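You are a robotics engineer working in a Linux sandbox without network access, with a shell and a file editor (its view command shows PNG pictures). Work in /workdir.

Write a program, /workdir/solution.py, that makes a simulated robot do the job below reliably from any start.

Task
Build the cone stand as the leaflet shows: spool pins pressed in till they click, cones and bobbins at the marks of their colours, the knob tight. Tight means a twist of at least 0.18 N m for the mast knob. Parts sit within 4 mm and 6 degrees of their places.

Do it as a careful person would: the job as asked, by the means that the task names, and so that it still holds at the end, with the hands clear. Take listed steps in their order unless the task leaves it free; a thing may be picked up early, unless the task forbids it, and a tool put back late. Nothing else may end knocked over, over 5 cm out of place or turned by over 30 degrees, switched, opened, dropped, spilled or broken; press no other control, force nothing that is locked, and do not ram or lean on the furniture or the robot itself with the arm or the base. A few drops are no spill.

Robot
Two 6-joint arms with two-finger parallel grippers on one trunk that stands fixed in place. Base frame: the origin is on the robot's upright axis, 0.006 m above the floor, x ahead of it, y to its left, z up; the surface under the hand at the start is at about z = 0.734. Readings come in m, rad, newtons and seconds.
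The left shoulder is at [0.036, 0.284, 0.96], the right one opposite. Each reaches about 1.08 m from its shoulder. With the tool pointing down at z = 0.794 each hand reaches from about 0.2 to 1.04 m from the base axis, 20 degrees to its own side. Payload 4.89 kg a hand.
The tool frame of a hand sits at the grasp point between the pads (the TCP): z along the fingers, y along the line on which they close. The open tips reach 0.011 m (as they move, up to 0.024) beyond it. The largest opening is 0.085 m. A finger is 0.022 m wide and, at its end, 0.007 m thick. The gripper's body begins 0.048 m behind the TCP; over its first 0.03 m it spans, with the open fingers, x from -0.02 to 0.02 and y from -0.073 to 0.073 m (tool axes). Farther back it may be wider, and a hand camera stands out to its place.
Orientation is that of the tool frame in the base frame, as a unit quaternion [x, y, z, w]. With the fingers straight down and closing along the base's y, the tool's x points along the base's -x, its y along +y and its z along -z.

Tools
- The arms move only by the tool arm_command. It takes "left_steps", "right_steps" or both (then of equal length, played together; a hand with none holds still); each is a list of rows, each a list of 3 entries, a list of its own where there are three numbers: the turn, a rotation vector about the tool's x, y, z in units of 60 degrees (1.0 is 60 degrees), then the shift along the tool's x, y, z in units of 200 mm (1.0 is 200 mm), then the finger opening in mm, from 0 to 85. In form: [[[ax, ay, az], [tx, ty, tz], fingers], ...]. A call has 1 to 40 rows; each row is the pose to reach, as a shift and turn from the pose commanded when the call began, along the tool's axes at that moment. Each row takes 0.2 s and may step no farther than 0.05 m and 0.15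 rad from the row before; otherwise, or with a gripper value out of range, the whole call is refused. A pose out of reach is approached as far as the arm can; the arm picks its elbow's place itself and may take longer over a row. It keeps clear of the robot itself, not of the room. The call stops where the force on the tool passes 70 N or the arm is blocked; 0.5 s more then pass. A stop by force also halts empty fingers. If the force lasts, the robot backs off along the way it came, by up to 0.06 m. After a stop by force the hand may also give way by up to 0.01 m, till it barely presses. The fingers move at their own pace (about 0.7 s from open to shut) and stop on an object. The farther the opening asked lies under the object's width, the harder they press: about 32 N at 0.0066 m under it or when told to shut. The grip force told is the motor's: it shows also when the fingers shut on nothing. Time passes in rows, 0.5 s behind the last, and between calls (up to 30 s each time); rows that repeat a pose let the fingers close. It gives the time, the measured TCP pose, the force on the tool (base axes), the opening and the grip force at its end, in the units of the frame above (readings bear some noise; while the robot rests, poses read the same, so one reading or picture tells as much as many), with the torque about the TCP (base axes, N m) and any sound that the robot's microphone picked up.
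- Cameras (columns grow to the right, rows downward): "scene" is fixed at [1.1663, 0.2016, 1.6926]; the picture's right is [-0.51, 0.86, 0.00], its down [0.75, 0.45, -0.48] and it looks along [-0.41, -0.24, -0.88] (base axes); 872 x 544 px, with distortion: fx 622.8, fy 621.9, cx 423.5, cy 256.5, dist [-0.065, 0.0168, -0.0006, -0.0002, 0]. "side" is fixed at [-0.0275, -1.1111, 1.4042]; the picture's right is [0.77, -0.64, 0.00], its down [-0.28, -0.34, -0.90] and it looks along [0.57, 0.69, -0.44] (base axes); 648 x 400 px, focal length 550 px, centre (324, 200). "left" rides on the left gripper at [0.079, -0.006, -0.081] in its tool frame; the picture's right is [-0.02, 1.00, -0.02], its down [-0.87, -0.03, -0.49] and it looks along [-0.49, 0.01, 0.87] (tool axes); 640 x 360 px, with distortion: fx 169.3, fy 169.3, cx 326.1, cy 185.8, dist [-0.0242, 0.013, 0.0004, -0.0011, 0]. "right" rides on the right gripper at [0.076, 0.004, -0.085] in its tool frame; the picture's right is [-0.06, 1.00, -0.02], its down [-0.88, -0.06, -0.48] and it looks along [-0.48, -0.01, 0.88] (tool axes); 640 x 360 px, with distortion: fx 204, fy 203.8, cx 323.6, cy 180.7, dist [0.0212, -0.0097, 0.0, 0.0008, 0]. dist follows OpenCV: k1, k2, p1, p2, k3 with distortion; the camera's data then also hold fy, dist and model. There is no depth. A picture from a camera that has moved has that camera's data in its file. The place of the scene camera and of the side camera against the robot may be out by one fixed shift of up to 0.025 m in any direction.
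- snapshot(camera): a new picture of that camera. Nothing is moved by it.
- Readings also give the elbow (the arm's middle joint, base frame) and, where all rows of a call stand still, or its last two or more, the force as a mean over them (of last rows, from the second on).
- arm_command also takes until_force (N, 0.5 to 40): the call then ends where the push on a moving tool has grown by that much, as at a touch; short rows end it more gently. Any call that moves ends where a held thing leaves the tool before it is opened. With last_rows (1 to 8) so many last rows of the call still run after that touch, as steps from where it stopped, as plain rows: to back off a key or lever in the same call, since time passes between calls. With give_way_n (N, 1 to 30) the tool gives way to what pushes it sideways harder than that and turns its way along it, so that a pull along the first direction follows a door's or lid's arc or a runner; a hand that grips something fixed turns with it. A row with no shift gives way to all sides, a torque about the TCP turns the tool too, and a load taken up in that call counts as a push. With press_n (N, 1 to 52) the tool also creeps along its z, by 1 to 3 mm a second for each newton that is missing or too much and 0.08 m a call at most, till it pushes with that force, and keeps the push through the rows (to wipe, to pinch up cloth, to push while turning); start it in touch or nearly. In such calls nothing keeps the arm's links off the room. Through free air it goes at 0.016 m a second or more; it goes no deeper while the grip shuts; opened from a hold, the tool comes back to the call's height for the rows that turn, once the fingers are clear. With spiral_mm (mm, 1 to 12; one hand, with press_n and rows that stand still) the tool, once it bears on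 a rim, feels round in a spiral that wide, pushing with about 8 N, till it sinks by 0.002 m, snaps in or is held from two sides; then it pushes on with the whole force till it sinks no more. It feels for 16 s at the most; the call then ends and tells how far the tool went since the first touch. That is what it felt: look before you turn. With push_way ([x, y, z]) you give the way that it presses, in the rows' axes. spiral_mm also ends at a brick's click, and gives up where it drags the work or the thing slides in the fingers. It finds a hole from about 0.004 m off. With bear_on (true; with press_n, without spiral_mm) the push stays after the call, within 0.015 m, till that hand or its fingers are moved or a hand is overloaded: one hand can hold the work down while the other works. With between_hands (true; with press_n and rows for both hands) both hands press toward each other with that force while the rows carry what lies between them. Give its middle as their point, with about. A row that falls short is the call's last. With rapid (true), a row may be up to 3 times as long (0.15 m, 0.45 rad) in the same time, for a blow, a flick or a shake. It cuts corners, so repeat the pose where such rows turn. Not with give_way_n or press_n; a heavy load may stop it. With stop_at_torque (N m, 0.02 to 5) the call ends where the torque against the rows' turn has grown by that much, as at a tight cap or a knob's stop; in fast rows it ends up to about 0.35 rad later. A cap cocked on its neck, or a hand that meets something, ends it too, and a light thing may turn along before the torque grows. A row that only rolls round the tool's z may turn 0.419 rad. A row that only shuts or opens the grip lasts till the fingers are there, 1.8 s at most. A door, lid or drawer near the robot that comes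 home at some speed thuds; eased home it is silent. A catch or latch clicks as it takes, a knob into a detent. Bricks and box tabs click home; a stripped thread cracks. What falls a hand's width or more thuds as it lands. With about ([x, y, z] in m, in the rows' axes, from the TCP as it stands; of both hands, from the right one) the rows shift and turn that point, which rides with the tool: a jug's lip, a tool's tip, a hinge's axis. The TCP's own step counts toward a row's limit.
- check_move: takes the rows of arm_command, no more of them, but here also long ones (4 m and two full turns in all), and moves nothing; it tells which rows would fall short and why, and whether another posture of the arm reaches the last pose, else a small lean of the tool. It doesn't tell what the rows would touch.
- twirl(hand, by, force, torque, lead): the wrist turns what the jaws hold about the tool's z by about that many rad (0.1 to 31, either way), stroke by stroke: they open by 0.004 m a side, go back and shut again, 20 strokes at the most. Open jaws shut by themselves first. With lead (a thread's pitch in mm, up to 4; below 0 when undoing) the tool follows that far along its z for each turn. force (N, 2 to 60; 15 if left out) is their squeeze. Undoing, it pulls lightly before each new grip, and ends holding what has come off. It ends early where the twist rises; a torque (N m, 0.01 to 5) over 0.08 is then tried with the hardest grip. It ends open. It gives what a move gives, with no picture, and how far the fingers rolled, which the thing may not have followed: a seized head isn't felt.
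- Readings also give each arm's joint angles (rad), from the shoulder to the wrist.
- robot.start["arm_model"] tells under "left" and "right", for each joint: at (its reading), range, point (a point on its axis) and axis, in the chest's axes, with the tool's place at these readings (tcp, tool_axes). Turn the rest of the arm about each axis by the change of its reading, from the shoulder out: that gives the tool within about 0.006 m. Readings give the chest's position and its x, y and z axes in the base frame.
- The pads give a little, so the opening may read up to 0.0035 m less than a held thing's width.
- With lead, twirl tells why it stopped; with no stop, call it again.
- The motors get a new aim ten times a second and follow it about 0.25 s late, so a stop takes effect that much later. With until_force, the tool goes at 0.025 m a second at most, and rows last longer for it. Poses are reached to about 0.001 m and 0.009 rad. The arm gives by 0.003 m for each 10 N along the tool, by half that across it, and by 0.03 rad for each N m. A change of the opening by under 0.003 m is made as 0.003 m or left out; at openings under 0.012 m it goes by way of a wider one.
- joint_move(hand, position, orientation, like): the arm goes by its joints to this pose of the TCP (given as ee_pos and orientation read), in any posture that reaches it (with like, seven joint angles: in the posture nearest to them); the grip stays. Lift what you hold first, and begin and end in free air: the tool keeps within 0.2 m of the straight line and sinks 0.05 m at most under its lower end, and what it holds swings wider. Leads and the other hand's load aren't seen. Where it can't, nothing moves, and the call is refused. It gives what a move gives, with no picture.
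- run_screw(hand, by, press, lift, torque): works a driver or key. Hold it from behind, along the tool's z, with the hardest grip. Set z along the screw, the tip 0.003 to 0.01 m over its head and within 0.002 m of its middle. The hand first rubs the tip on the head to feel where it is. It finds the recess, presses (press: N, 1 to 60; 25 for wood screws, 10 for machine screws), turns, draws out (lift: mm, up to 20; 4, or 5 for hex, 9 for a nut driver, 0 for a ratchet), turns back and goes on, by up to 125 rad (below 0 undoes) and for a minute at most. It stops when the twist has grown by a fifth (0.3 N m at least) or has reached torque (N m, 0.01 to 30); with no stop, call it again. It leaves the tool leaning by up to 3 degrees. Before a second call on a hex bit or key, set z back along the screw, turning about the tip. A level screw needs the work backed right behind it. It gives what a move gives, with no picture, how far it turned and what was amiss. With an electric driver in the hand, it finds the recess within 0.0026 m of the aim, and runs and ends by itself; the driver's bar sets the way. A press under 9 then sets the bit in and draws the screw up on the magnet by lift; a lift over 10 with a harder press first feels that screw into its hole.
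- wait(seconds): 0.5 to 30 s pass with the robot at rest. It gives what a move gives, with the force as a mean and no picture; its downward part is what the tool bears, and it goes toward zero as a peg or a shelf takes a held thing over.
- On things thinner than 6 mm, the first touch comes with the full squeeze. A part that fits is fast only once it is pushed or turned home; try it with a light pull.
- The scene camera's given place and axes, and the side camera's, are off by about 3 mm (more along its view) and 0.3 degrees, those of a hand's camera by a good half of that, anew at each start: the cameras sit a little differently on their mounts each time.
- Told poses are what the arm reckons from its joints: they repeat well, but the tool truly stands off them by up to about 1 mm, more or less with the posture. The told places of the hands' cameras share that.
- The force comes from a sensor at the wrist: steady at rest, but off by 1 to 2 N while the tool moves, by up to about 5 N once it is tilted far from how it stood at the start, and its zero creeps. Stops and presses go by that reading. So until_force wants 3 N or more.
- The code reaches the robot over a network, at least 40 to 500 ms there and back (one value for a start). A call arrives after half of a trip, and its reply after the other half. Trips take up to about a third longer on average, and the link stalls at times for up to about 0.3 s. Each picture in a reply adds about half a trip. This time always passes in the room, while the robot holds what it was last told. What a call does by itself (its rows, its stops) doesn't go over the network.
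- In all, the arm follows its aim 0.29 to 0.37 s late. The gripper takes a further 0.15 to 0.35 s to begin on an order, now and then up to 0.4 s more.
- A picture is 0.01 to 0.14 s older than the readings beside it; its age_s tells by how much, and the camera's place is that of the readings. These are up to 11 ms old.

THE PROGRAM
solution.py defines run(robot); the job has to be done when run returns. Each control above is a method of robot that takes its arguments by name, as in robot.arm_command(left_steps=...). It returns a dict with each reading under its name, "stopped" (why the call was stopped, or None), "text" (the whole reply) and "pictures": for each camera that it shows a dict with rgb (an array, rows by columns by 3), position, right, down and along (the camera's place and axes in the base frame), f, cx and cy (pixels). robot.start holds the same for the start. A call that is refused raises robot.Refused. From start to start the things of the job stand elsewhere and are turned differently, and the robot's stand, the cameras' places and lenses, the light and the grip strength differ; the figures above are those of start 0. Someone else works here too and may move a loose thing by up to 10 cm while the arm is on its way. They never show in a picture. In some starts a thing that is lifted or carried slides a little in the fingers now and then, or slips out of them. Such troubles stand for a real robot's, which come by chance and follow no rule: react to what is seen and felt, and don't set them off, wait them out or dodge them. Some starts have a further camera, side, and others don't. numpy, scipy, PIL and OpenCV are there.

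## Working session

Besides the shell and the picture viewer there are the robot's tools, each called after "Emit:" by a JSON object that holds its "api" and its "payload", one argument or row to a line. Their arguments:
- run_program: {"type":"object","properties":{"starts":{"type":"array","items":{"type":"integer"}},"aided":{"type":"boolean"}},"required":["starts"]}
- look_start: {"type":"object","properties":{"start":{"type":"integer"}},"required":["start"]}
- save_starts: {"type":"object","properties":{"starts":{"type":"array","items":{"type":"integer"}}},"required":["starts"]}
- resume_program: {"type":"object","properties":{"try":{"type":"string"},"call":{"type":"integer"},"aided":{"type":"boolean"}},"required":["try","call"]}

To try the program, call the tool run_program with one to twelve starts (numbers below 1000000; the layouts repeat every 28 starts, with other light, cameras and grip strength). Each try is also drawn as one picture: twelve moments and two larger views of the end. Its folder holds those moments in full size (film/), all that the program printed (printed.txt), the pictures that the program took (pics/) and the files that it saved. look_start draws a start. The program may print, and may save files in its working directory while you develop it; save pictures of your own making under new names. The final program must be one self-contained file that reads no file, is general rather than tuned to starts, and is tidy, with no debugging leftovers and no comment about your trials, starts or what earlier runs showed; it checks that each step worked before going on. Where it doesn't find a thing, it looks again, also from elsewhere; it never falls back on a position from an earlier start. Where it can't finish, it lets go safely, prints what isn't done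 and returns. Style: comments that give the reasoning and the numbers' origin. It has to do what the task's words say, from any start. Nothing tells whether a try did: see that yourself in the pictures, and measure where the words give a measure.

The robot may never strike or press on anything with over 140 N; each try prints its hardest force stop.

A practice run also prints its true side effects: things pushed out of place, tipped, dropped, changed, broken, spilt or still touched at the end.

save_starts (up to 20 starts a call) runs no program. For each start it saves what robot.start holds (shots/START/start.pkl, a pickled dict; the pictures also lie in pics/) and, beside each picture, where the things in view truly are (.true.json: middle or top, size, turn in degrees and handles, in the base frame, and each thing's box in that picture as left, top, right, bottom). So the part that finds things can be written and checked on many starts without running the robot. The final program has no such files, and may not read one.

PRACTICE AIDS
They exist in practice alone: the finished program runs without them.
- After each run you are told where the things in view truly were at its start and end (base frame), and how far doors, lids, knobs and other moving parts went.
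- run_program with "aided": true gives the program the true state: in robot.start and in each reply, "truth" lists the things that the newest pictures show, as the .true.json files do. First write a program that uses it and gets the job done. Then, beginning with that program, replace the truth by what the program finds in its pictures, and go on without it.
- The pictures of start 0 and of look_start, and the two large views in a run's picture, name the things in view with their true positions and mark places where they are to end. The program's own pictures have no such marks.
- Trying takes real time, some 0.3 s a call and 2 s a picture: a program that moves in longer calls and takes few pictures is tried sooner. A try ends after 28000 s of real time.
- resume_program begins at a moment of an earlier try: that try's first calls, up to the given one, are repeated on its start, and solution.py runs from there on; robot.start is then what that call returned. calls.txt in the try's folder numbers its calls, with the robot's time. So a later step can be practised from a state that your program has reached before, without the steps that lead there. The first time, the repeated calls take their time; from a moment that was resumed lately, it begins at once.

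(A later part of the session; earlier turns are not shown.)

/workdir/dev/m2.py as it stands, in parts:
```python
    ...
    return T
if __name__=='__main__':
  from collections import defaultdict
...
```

View /workdir/v/a.png

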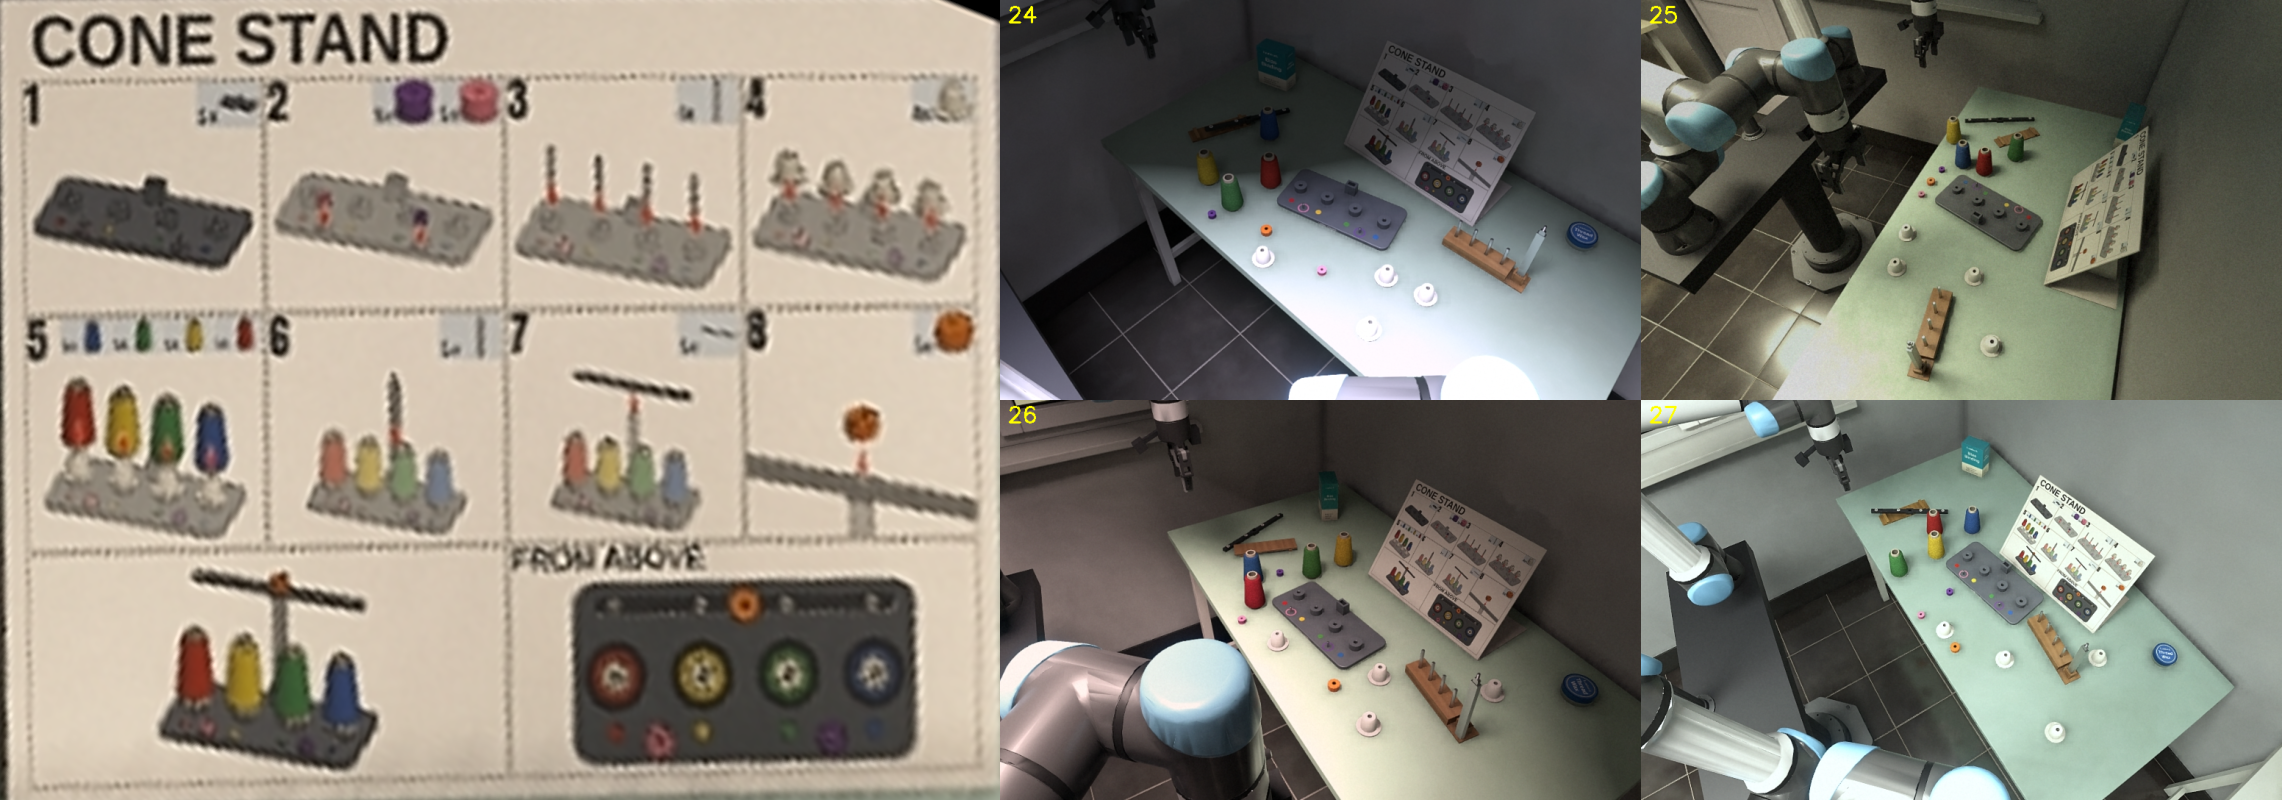

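Emit:
{"api": "run_program", "payload": {
  "starts": [0],
  "aided": true
}}

```text
start 0: the program ran to its end; ended at 36 s after 37 calls; force stops 0; side effects: none; picture: runs/003_start0/film.png
truly, at the start (base frame, m): cone stand foot middle [0.803, -0.164, 0.756], turned -95.0 degrees; cone holder middle [0.779, -0.457, 0.751], turned -19.0 degrees; thread cone middle [0.668, 0.127, 0.783], turned -106.0 degrees; cone holder middle [0.637, -0.622, 0.751], turned 174.0 degrees; thread cone middle [0.927, 0.086, 0.783], turned -22.0 degrees; cone holder middle [0.674, -0.481, 0.751], turned -158.0 degrees; thread cone middle [0.77, 0.043, 0.783], turned 77.0 degrees; cone holder middle [0.588, -0.565, 0.751], turned 91.0 degrees; thread cone middle [0.799, 0.113, 0.783], turned 127.0 degrees; wound bobbin middle [0.638, 0.015, 0.74], turned 163.0 degrees; wound bobbin middle [0.603, -0.369, 0.74], turned 0.0 degrees; guide mast middle [0.855, -0.598, 0.832], turned 98.0 degrees; thread guide bar middle [0.763, 0.262, 0.753], turned 14.0 degrees; spool pin middle [0.86, -0.443, 0.776], turned 105.0 degrees; spool pin middle [0.863, -0.482, 0.776], turned 72.0 degrees; spool pin middle [0.866, -0.521, 0.776], turned 53.0 degrees
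truly, at the end (base frame, m): cone stand foot middle [0.803, -0.164, 0.756], turned -95.0 degrees; cone holder middle [0.779, -0.457, 0.751], turned -19.0 degrees; thread cone middle [0.668, 0.127, 0.783], turned -106.0 degrees; cone holder middle [0.637, -0.622, 0.751], turned 174.0 degrees; thread cone middle [0.927, 0.086, 0.783], turned -22.0 degrees; cone holder middle [0.674, -0.481, 0.751], turned -158.0 degrees; thread cone middle [0.77, 0.043, 0.783], turned 77.0 degrees; cone holder middle [0.588, -0.565, 0.751], turned 91.0 degrees; thread cone middle [0.799, 0.113, 0.783], turned 127.0 degrees; wound bobbin middle [0.638, 0.015, 0.74], turned 163.0 degrees; wound bobbin middle [0.603, -0.369, 0.74], turned 0.0 degrees; guide mast middle [0.855, -0.598, 0.832], turned 98.0 degrees; thread guide bar middle [0.763, 0.262, 0.753], turned 14.0 degrees; spool pin middle [0.86, -0.443, 0.776], turned 105.0 degrees; spool pin middle [0.863, -0.482, 0.776], turned 72.0 degrees; spool pin middle [0.866, -0.521, 0.776], turned 53.0 degrees
, 0.01]
right_gripper_width: 0.0853
right_grasp_force: 0.0
right_joint angles: [0.192, 0.607, 0.0, 1.134, 1.74, 1.571, 0.192]
right_elbow: [0.297, -0.367, 1.309]
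right joints allow a turn about the tool's z of: [2.793, -3.142]
chest position: [-0.0001, 0.0001, 0.9601]
chest axes: [[1.0, 0.0001, 0.0001], [-0.0001, 1.0, 0.0], [-0.0001, 0.0, 1.0]]
dict_keys(['stopped', 'text', 'time_s', 'left_ee_pos', 'left_orientation', 'left_force', 'left_torque', 'left_gripper_width', 'left_grasp_force', 'left_joint angles', 'left_elbow', 'right_ee_pos', 'right_orientation', 'right_force', 'right_torque', 'right_gripper_width', 'right_grasp_force', 'right_joint angles', 'right_elbow', "right joints allow a turn about the tool's z of", 'chest position', 'chest axes', 'truth', 'pictures'])
taken
dict_keys(['stopped', 'text', 'taken', 'truth', 'pictures'])
right cmd [ 0.96 -0.05  0.92] err [-1.5  0.7  0.7] [-0.0054  0.0042 -0.0033] None 4.1 []
right cmd [ 0.96 -0.15  0.92] err [-0.2 -0.2 -0.3] [-0.0039  0.0022 -0.0009] None 5.6 []
right cmd [ 0.96 -0.25  0.92] err [-0.4  0.5  0.5] [0.     0.0003 0.    ] None 7.1 []
right cmd [ 0.8  -0.16  0.92] err [-0.3  0.6  0.8] [0.002 0.    0.   ] None 9.5 []
right cmd [ 0.8  -0.16  0.83] err [ 0.  -0.1  0.1] [0.002 0.002 0.   ] None 11.0 []
right cmd [ 0.8  -0.16  0.83] err [-0.3 -0.3  0. ] [-0.0019  0.003   0.0005] None 12.9 []
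right cmd [ 0.76 -0.16  0.8 ] err [-1.1 -0.4  0.1] [ 0.0009 -0.0011  0.0044] None 15.5 []
right cmd [ 0.65 -0.16  0.8 ] err [-0.9  0.   0.3] [ 0.002 -0.002  0.004] None 17.2 []
right cmd [ 0.603 -0.369  0.78 ] err [-0.2 -0.4 -0.2] [ 0.006 -0.002  0.004] None 19.3 []
right cmd [ 0.603 -0.369  0.83 ] err [ 0.2 -0.1 -0.2] [ 0.002 -0.002  0.004] None 20.7 []
right cmd [ 0.674 -0.481  0.81 ] err [-0.3 -0.3  0.4] [0.004 0.    0.004] None 22.3 []
right cmd [ 0.674 -0.481  0.86 ] err [-0.6  0.1  0.2] [ 0.002 -0.002  0.004] None 23.6 []
right cmd [ 0.8  -0.45  0.86] err [ 0.1  0.4 -0.1] [0.002 0.    0.004] None 25.4 []
right cmd [ 0.8  -0.45  0.97] err [-0.4  0.2  0.5] [ 0.002 -0.002  0.004] None 26.9 []
right cmd [ 0.855 -0.598  0.96 ] err [-0.3 -0.4  1.3] [ 0.004 -0.002  0.004] None 28.4 []
left cmd [0.763 0.262 0.88 ] err [-0.4  0.4 -0.5] [0. 0. 0.] None 30.6 []
left cmd [0.763 0.262 0.79 ] err [-0.4 -0.1  0.2] [ 0.0015  0.0042 -0.0034] None 32.2 []
left cmd [0.763 0.262 0.88 ] err [-0.4  0.1  0.1] [ 0.    -0.002  0.006] None 33.7 []
left cmd [0.668 0.127 0.87 ] err [-0.7 -0.1  0.2] [ 0.002 -0.002 -0.002] None 35.4 []
```

```bash
cd /workdir; ls runs/003_start0 runs/003_start0/pics | head -80; cat runs/003_start0/calls.txt | head -5; sed -n 2,40p runs/003_start0/printed.txt | cut -c1-300; cat > dev/mont.py <<'E'
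import sys,cv2,numpy as np,os
def mont(files,out,cols=2,scale=1.5,crop=None):
    ims=[]
    for f in files:
        im=cv2.imread(f) if isinstance(f,str) else f
        if crop: im=im[crop[1]:crop[3],crop[0]:crop[2]]
        im=cv2.resize(im,None,fx=scale,fy=scale,interpolation=cv2.INTER_CUBIC if scale>=1 else cv2.INTER_AREA)
        if isinstance(f,str): cv2.putText(im,os.path.basename(f)[:-4],(5,15),0,.5,(0,255,255),1)
        ims.append(im)
    h=max(i.shape[0] for i in ims);w=max(i.shape[1] for i in ims)
    ims=[np.pad(i,((0,h-i.shape[0]),(0,w-i.shape[1]),(0,0))) for i in ims]
    while len(ims)%cols: ims.append(np.zeros_like(ims[0]))
    cv2.imwrite(out,np.vstack([np.hstack(ims[i:i+cols]) for i in range(0,len(ims),cols)]))
if __name__=='__main__':
    crop=None if sys.argv[4]=='-' else [int(a) for a in sys.argv[4].split(',')]
    mont(sys.argv[5:],sys.argv[1],int(sys.argv[2]),float(sys.argv[3]),crop)
E
F=($(ls runs/003_start0/pics/*_right.png)); python3 dev/mont.py v/a.png 2 1.5 - ${F[@]:3:1} ${F[@]:5:5}; echo ${F[@]}
```

```text
runs/003_start0:
calls.txt
film
film.png
pics
pics.pkl
printed.txt
solution.py

runs/003_start0/pics:
000_left.json
000_left.png
000_right.json
000_right.png
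000_scene.json
000_scene.png
000_side.json
000_side.png
002_right.json
002_right.png
004_right.json
004_right.png
007_right.json
007_right.png
009_right.json
009_right.png
011_right.json
011_right.png
014_right.json
014_right.png
016_right.json
016_right.png
018_right.json
018_right.png
021_right.json
021_right.png
023_right.json
023_right.png
027_right.json
027_right.png
030_right.json
030_right.png
034_right.json
034_right.png
036_left.json
036_left.png
038_left.json
038_left.png
042_left.json
042_left.png
043_scene.json
043_scene.png
1 1.7 s arm_command
2 1.9 s snapshot
3 4.1 s arm_command
4 4.2 s snapshot
5 5.6 s arm_command
right cmd [ 0.75 -0.15  1.  ] err [-0.4  1.  -0.1] [0.    0.002 0.002] None 1.7 []
time_s: 1.7
left_ee_pos: [0.6444, 0.1818, 1.0479]
left_orientation: [0.0, 1.0, 0.0, 0.001]
left_force: [0.3, 0.1, 0.0]
left_torque: [0.01, 0.04, -0.03]
left_gripper_width: 0.0853
left_grasp_force: 0.1
left_joint angles: [0.173, 0.314, 0.0, 1.447, 1.763, 1.573, 0.173]
left_elbow: [0.1879, 0.39, 1.3638]
right_ee_pos: [0.7496, -0.149, 0.9999]
right_orientation: [-0.001, 1.0, 0.0, -0.001]
right_force: [-1.0, -0.4, 0.3]
right_torque: [0.07, -0.14, 0.01]
right_gripper_width: 0.0853
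right_grasp_force: 0.0
right_joint angles: [0.192, 0.607, 0.0, 1.134, 1.74, 1.571, 0.192]
right_elbow: [0.297, -0.367, 1.309]
right joints allow a turn about the tool's z of: [2.793, -3.142]
chest position: [-0.0001, 0.0001, 0.9601]
chest axes: [[1.0, 0.0001, 0.0001], [-0.0001, 1.0, 0.0], [-0.0001, 0.0, 1.0]]
dict_keys(['stopped', 'text', 'time_s', 'left_ee_pos', 'left_orientation', 'left_force', 'left_torque', 'left_gripper_width', 'left_grasp_force', 'left_joint angles', 'left_elbow', 'right_ee_pos', 'right_orientation', 'right_force', 'right_torque', 'right_gripper_width', 'right_grasp_force', 'right_
taken
dict_keys(['stopped', 'text', 'taken', 'truth', 'pictures'])
right cmd [ 0.96 -0.05  0.92] err [-1.5  0.7  0.7] [-0.0054  0.0042 -0.0033] None 4.1 []
right cmd [ 0.96 -0.15  0.92] err [-0.2 -0.2 -0.3] [-0.0039  0.0022 -0.0009] None 5.6 []
right cmd [ 0.96 -0.25  0.92] err [-0.4  0.5  0.5] [0.     0.0003 0.    ] None 7.1 []
right cmd [ 0.8  -0.16  0.92] err [-0.3  0.6  0.8] [0.002 0.    0.   ] None 9.5 []
right cmd [ 0.8  -0.16  0.83] err [ 0.  -0.1  0.1] [0.002 0.002 0.   ] None 11.0 []
right cmd [ 0.8  -0.16  0.83] err [-0.3 -0.3  0. ] [-0.0019  0.003   0.0005] None 12.9 []
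right cmd [ 0.76 -0.16  0.8 ] err [-1.1 -0.4  0.1] [ 0.0009 -0.0011  0.0044] None 15.5 []
right cmd [ 0.65 -0.16  0.8 ] err [-0.9  0.   0.3] [ 0.002 -0.002  0.004] None 17.2 []
right cmd [ 0.603 -0.369  0.78 ] err [-0.2 -0.4 -0.2] [ 0.006 -0.002  0.004] None 19.3 []
right cmd [ 0.603 -0.369  0.83 ] err [ 0.2 -0.1 -0.2] [ 0.002 -0.002  0.004] None 20.7 []
right cmd [ 0.674 -0.481  0.81 ] err [-0.3 -0.3  0.4] [0.004 0.    0.004] None 22.3 []
right cmd [ 0.674 -0.481  0.86 ] err [-0.6  0.1  0.2] [ 0.002 -0.002  0.004] None 23.6 []
right cmd [ 0.8  -0.45  0.86] err [ 0.1  0.4 -0.1] [0.002 0.    0.004] None 25.4 []
right cmd [ 0.8  -0.45  0.97] err [-0.4  0.2  0.5] [ 0.002 -0.002  0.004] None 26.9 []
right cmd [ 0.855 -0.598  0.96 ] err [-0.3 -0.4  1.3] [ 0.004 -0.002  0.004] None 28.4 []
runs/003_start0/pics/000_right.png runs/003_start0/pics/002_right.png runs/003_start0/pics/004_right.png runs/003_start0/pics/007_right.png runs/003_start0/pics/009_right.png runs/003_start0/pics/011_right.png runs/003_start0/pics/014_right.png runs/003_start0/pics/016_right.png runs/003_start0/pics/018_right.png runs/003_start0/pics/021_right.png runs/003_start0/pics/023_right.png runs/003_start0/pics/027_right.png runs/003_start0/pics/030_right.png runs/003_start0/pics/034_right.png
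```

View /workdir/v/a.png

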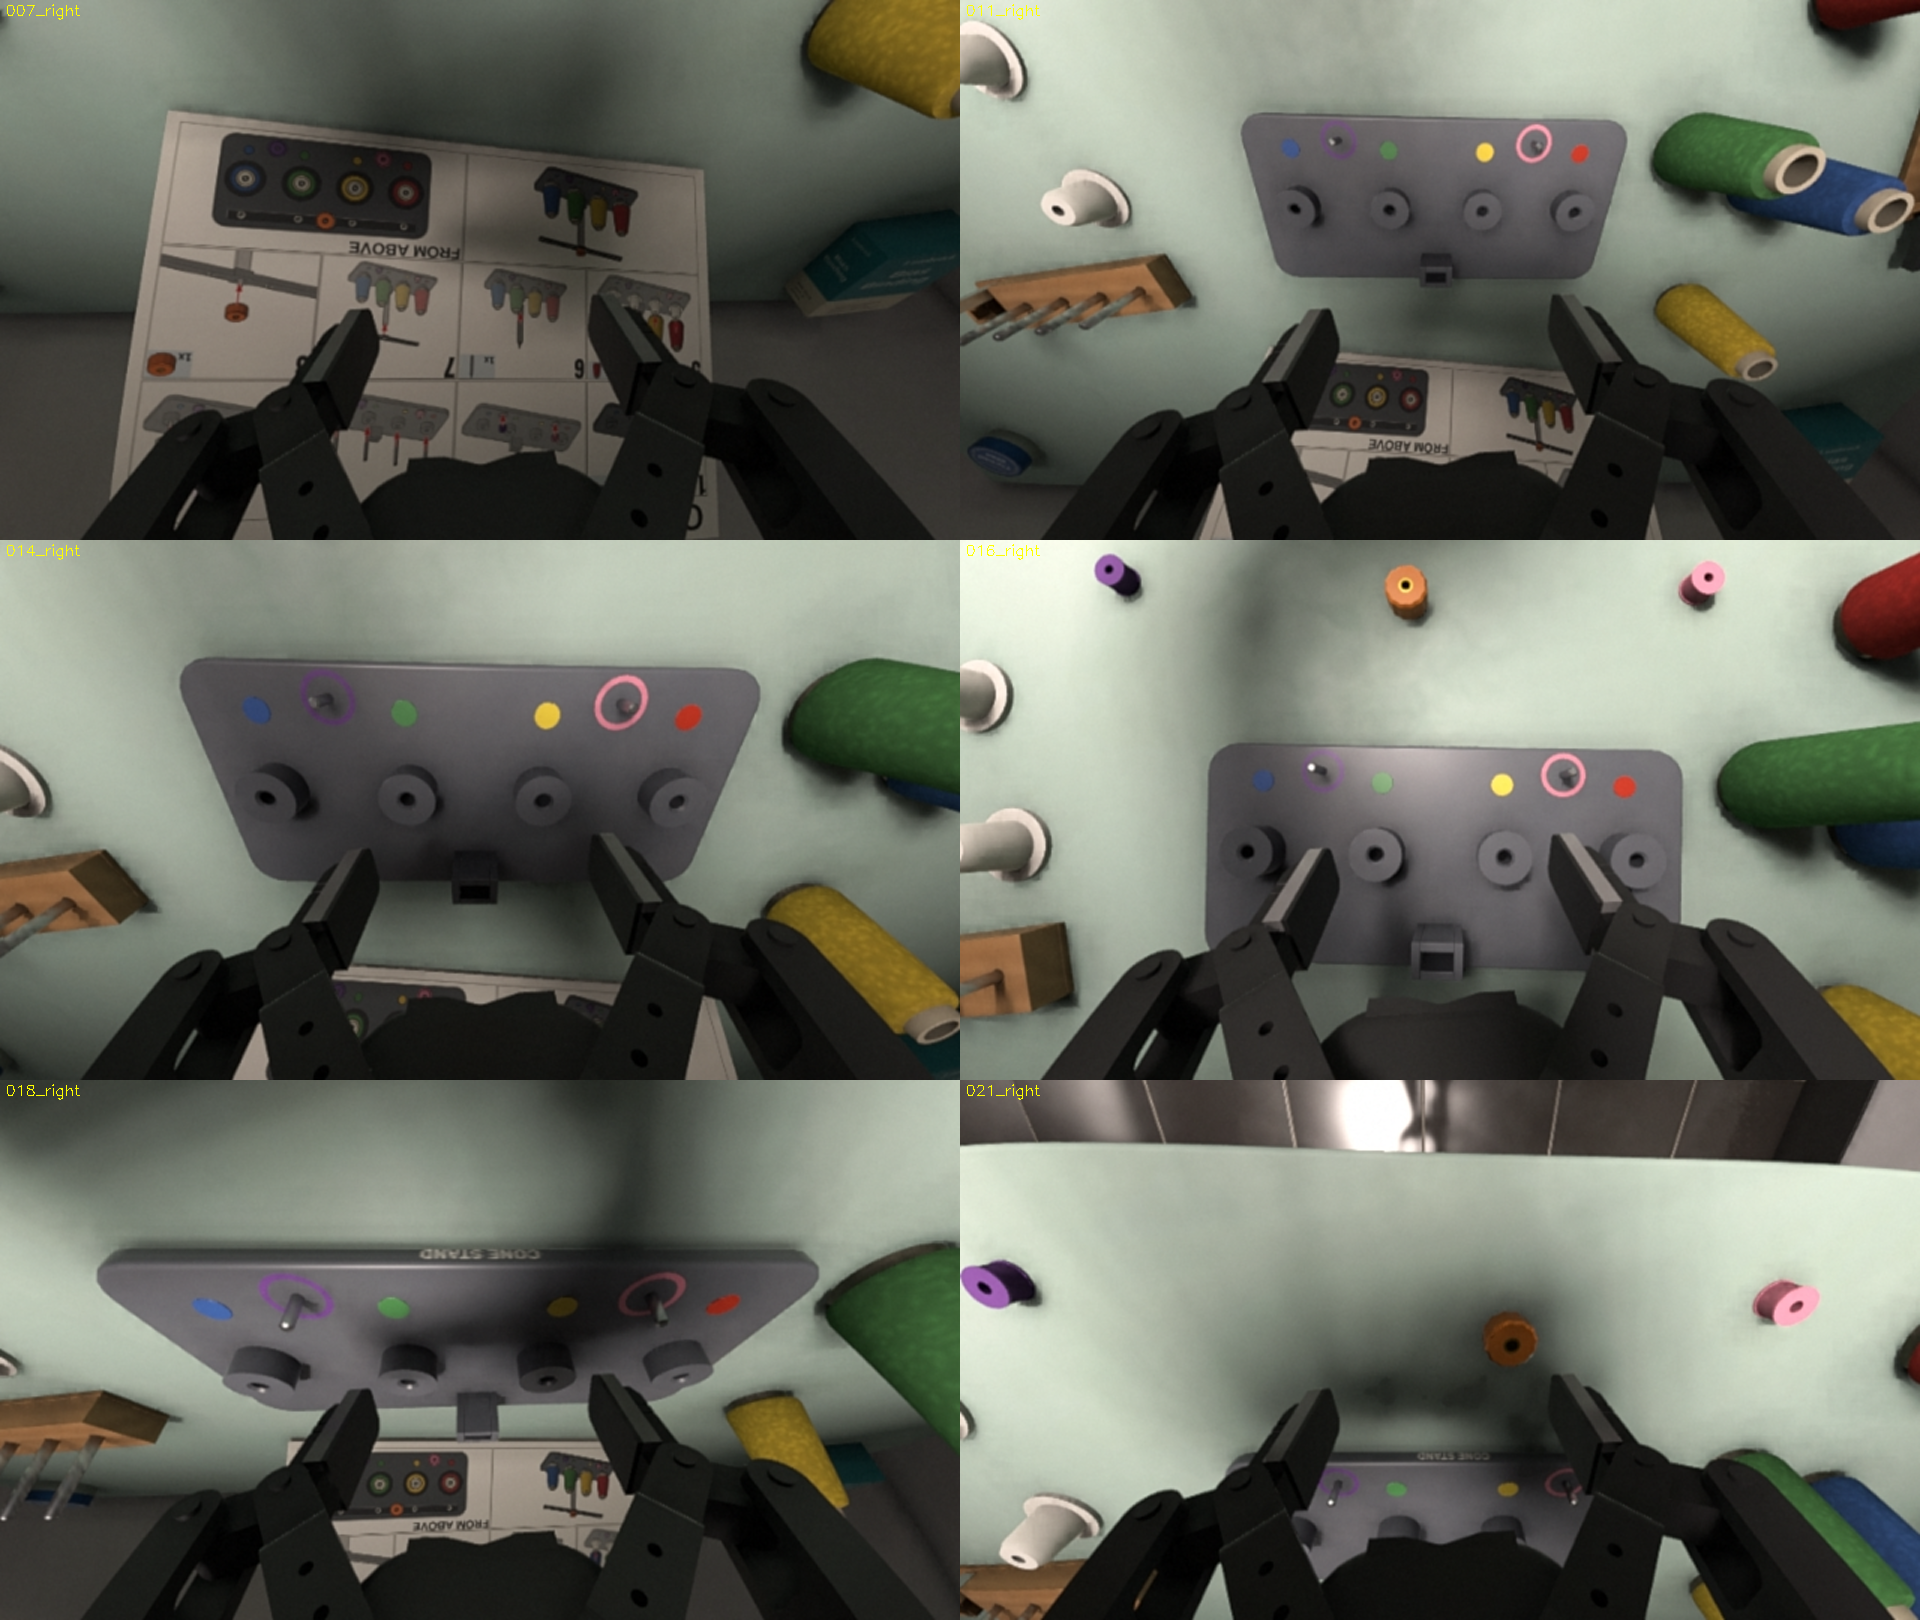

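```bash
cd /workdir; P=runs/003_start0/pics; python3 dev/mont.py v/a.png 2 2 90,20,550,290 $P/023_right.png $P/027_right.png $P/030_right.png $P/034_right.png $P/038_left.png $P/042_left.png
```

```text
(no output)
```

View /workdir/v/a.png

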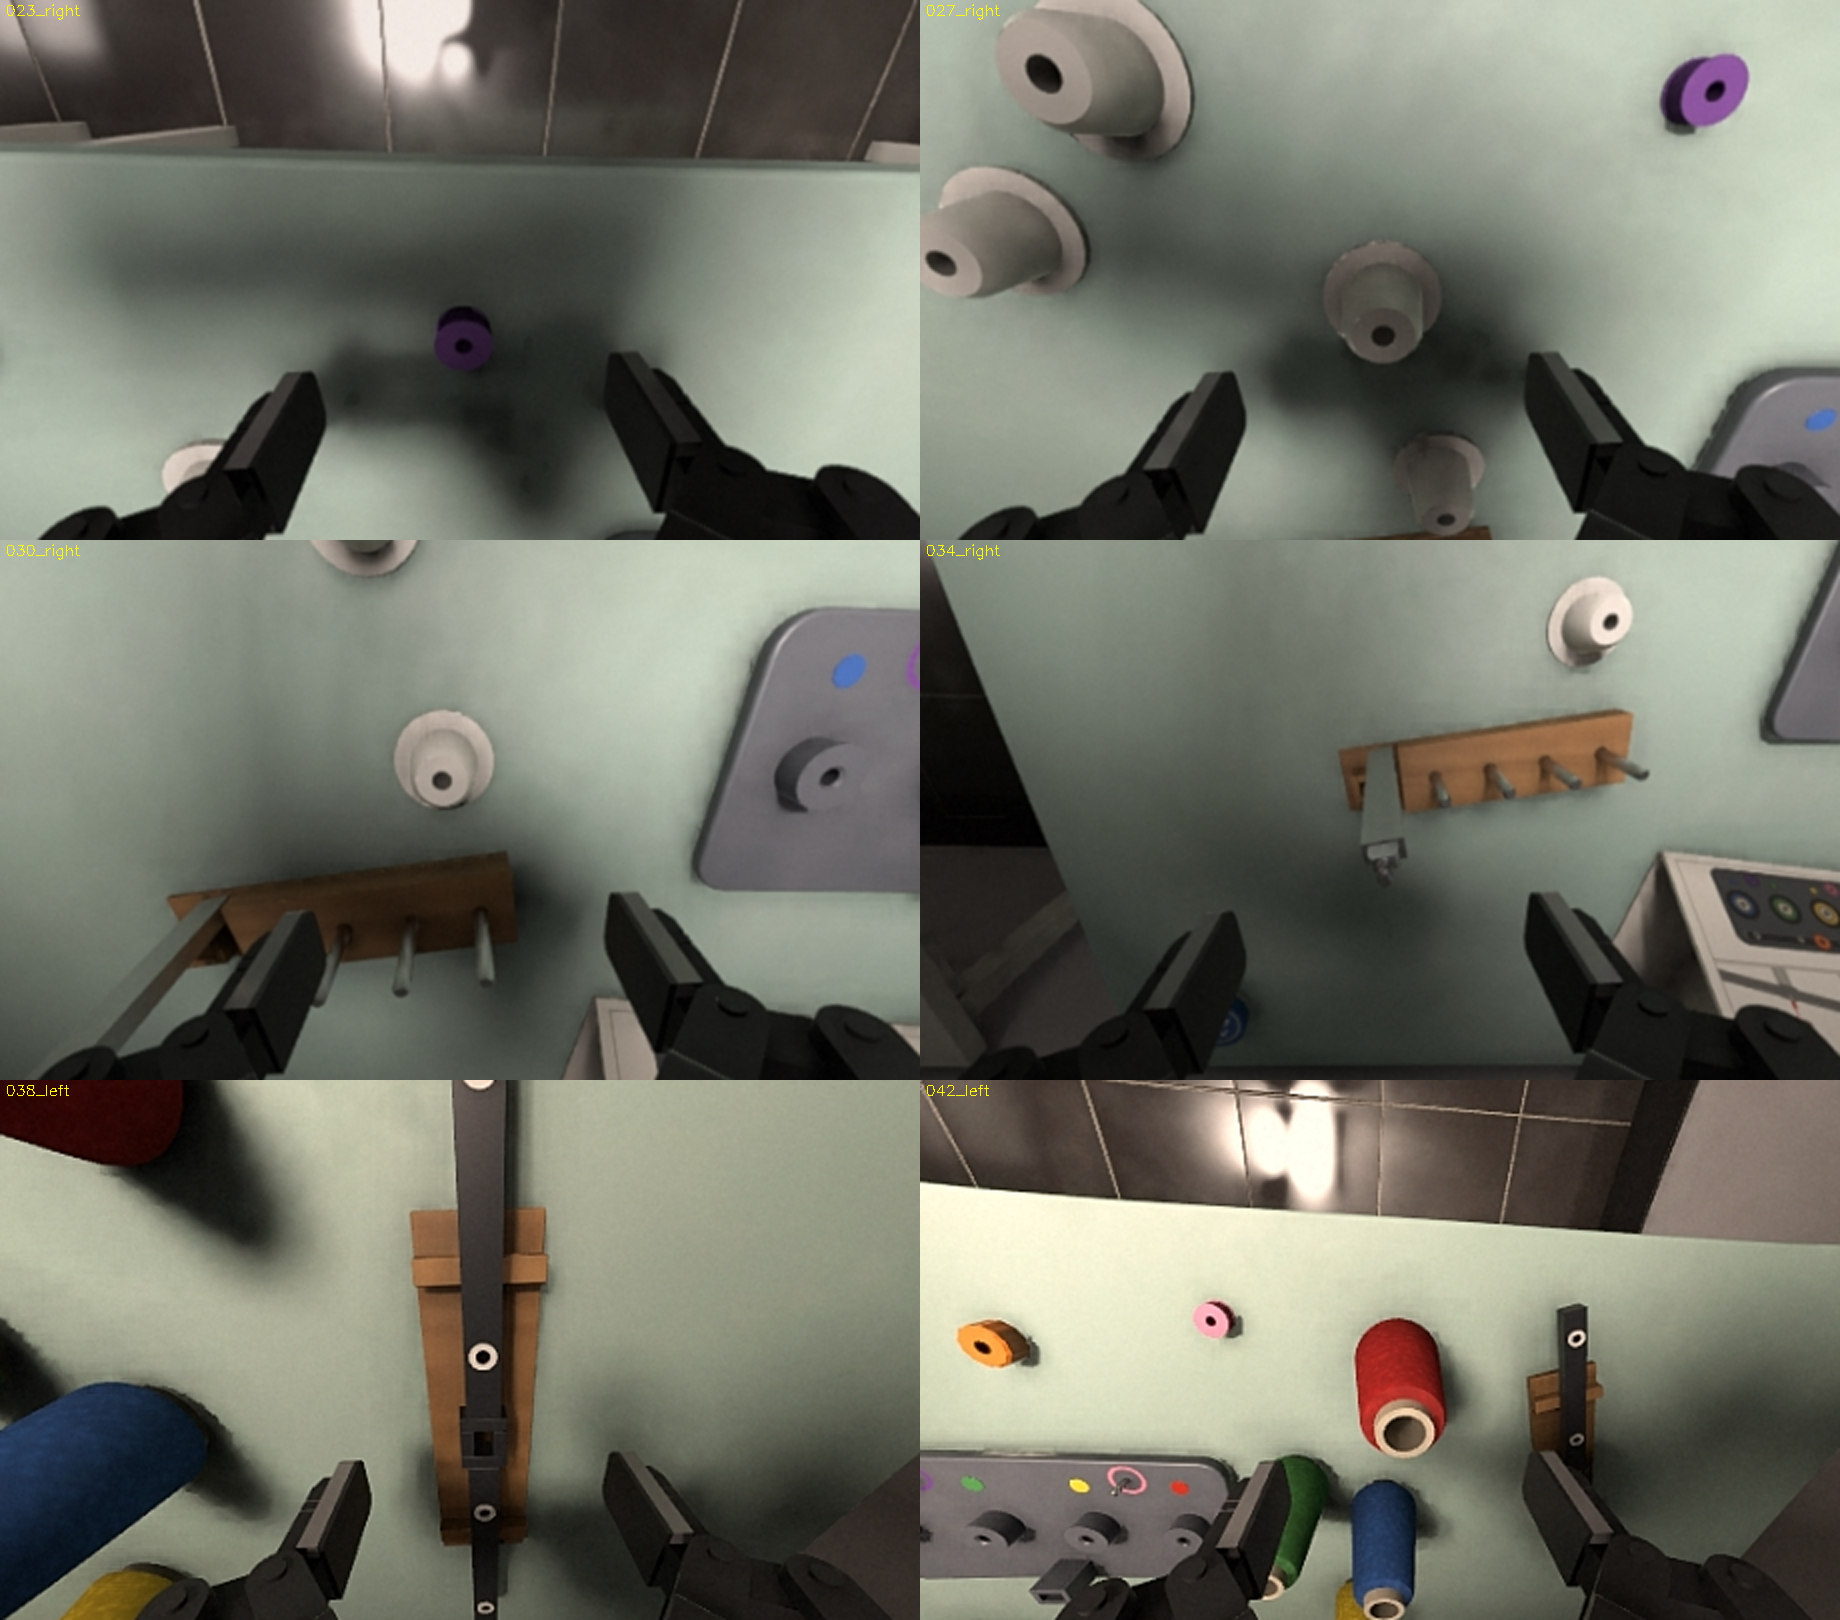

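```bash
cd /workdir; python3 - <<'E'
import sys; sys.path.insert(0,'dev')
from mont import mont
import pickle,cv2
ims=[]
for s in range(28):
    im=pickle.load(open(f'shots/{s}/start.pkl','rb'))['pictures']['right']['rgb'][60:330,:,::-1].copy()
    cv2.putText(im,str(s),(10,30),0,1,(0,255,255),2); ims.append(im)
mont(ims,'v/a.png',4,0.75)
E
```

```text
(no output)
```

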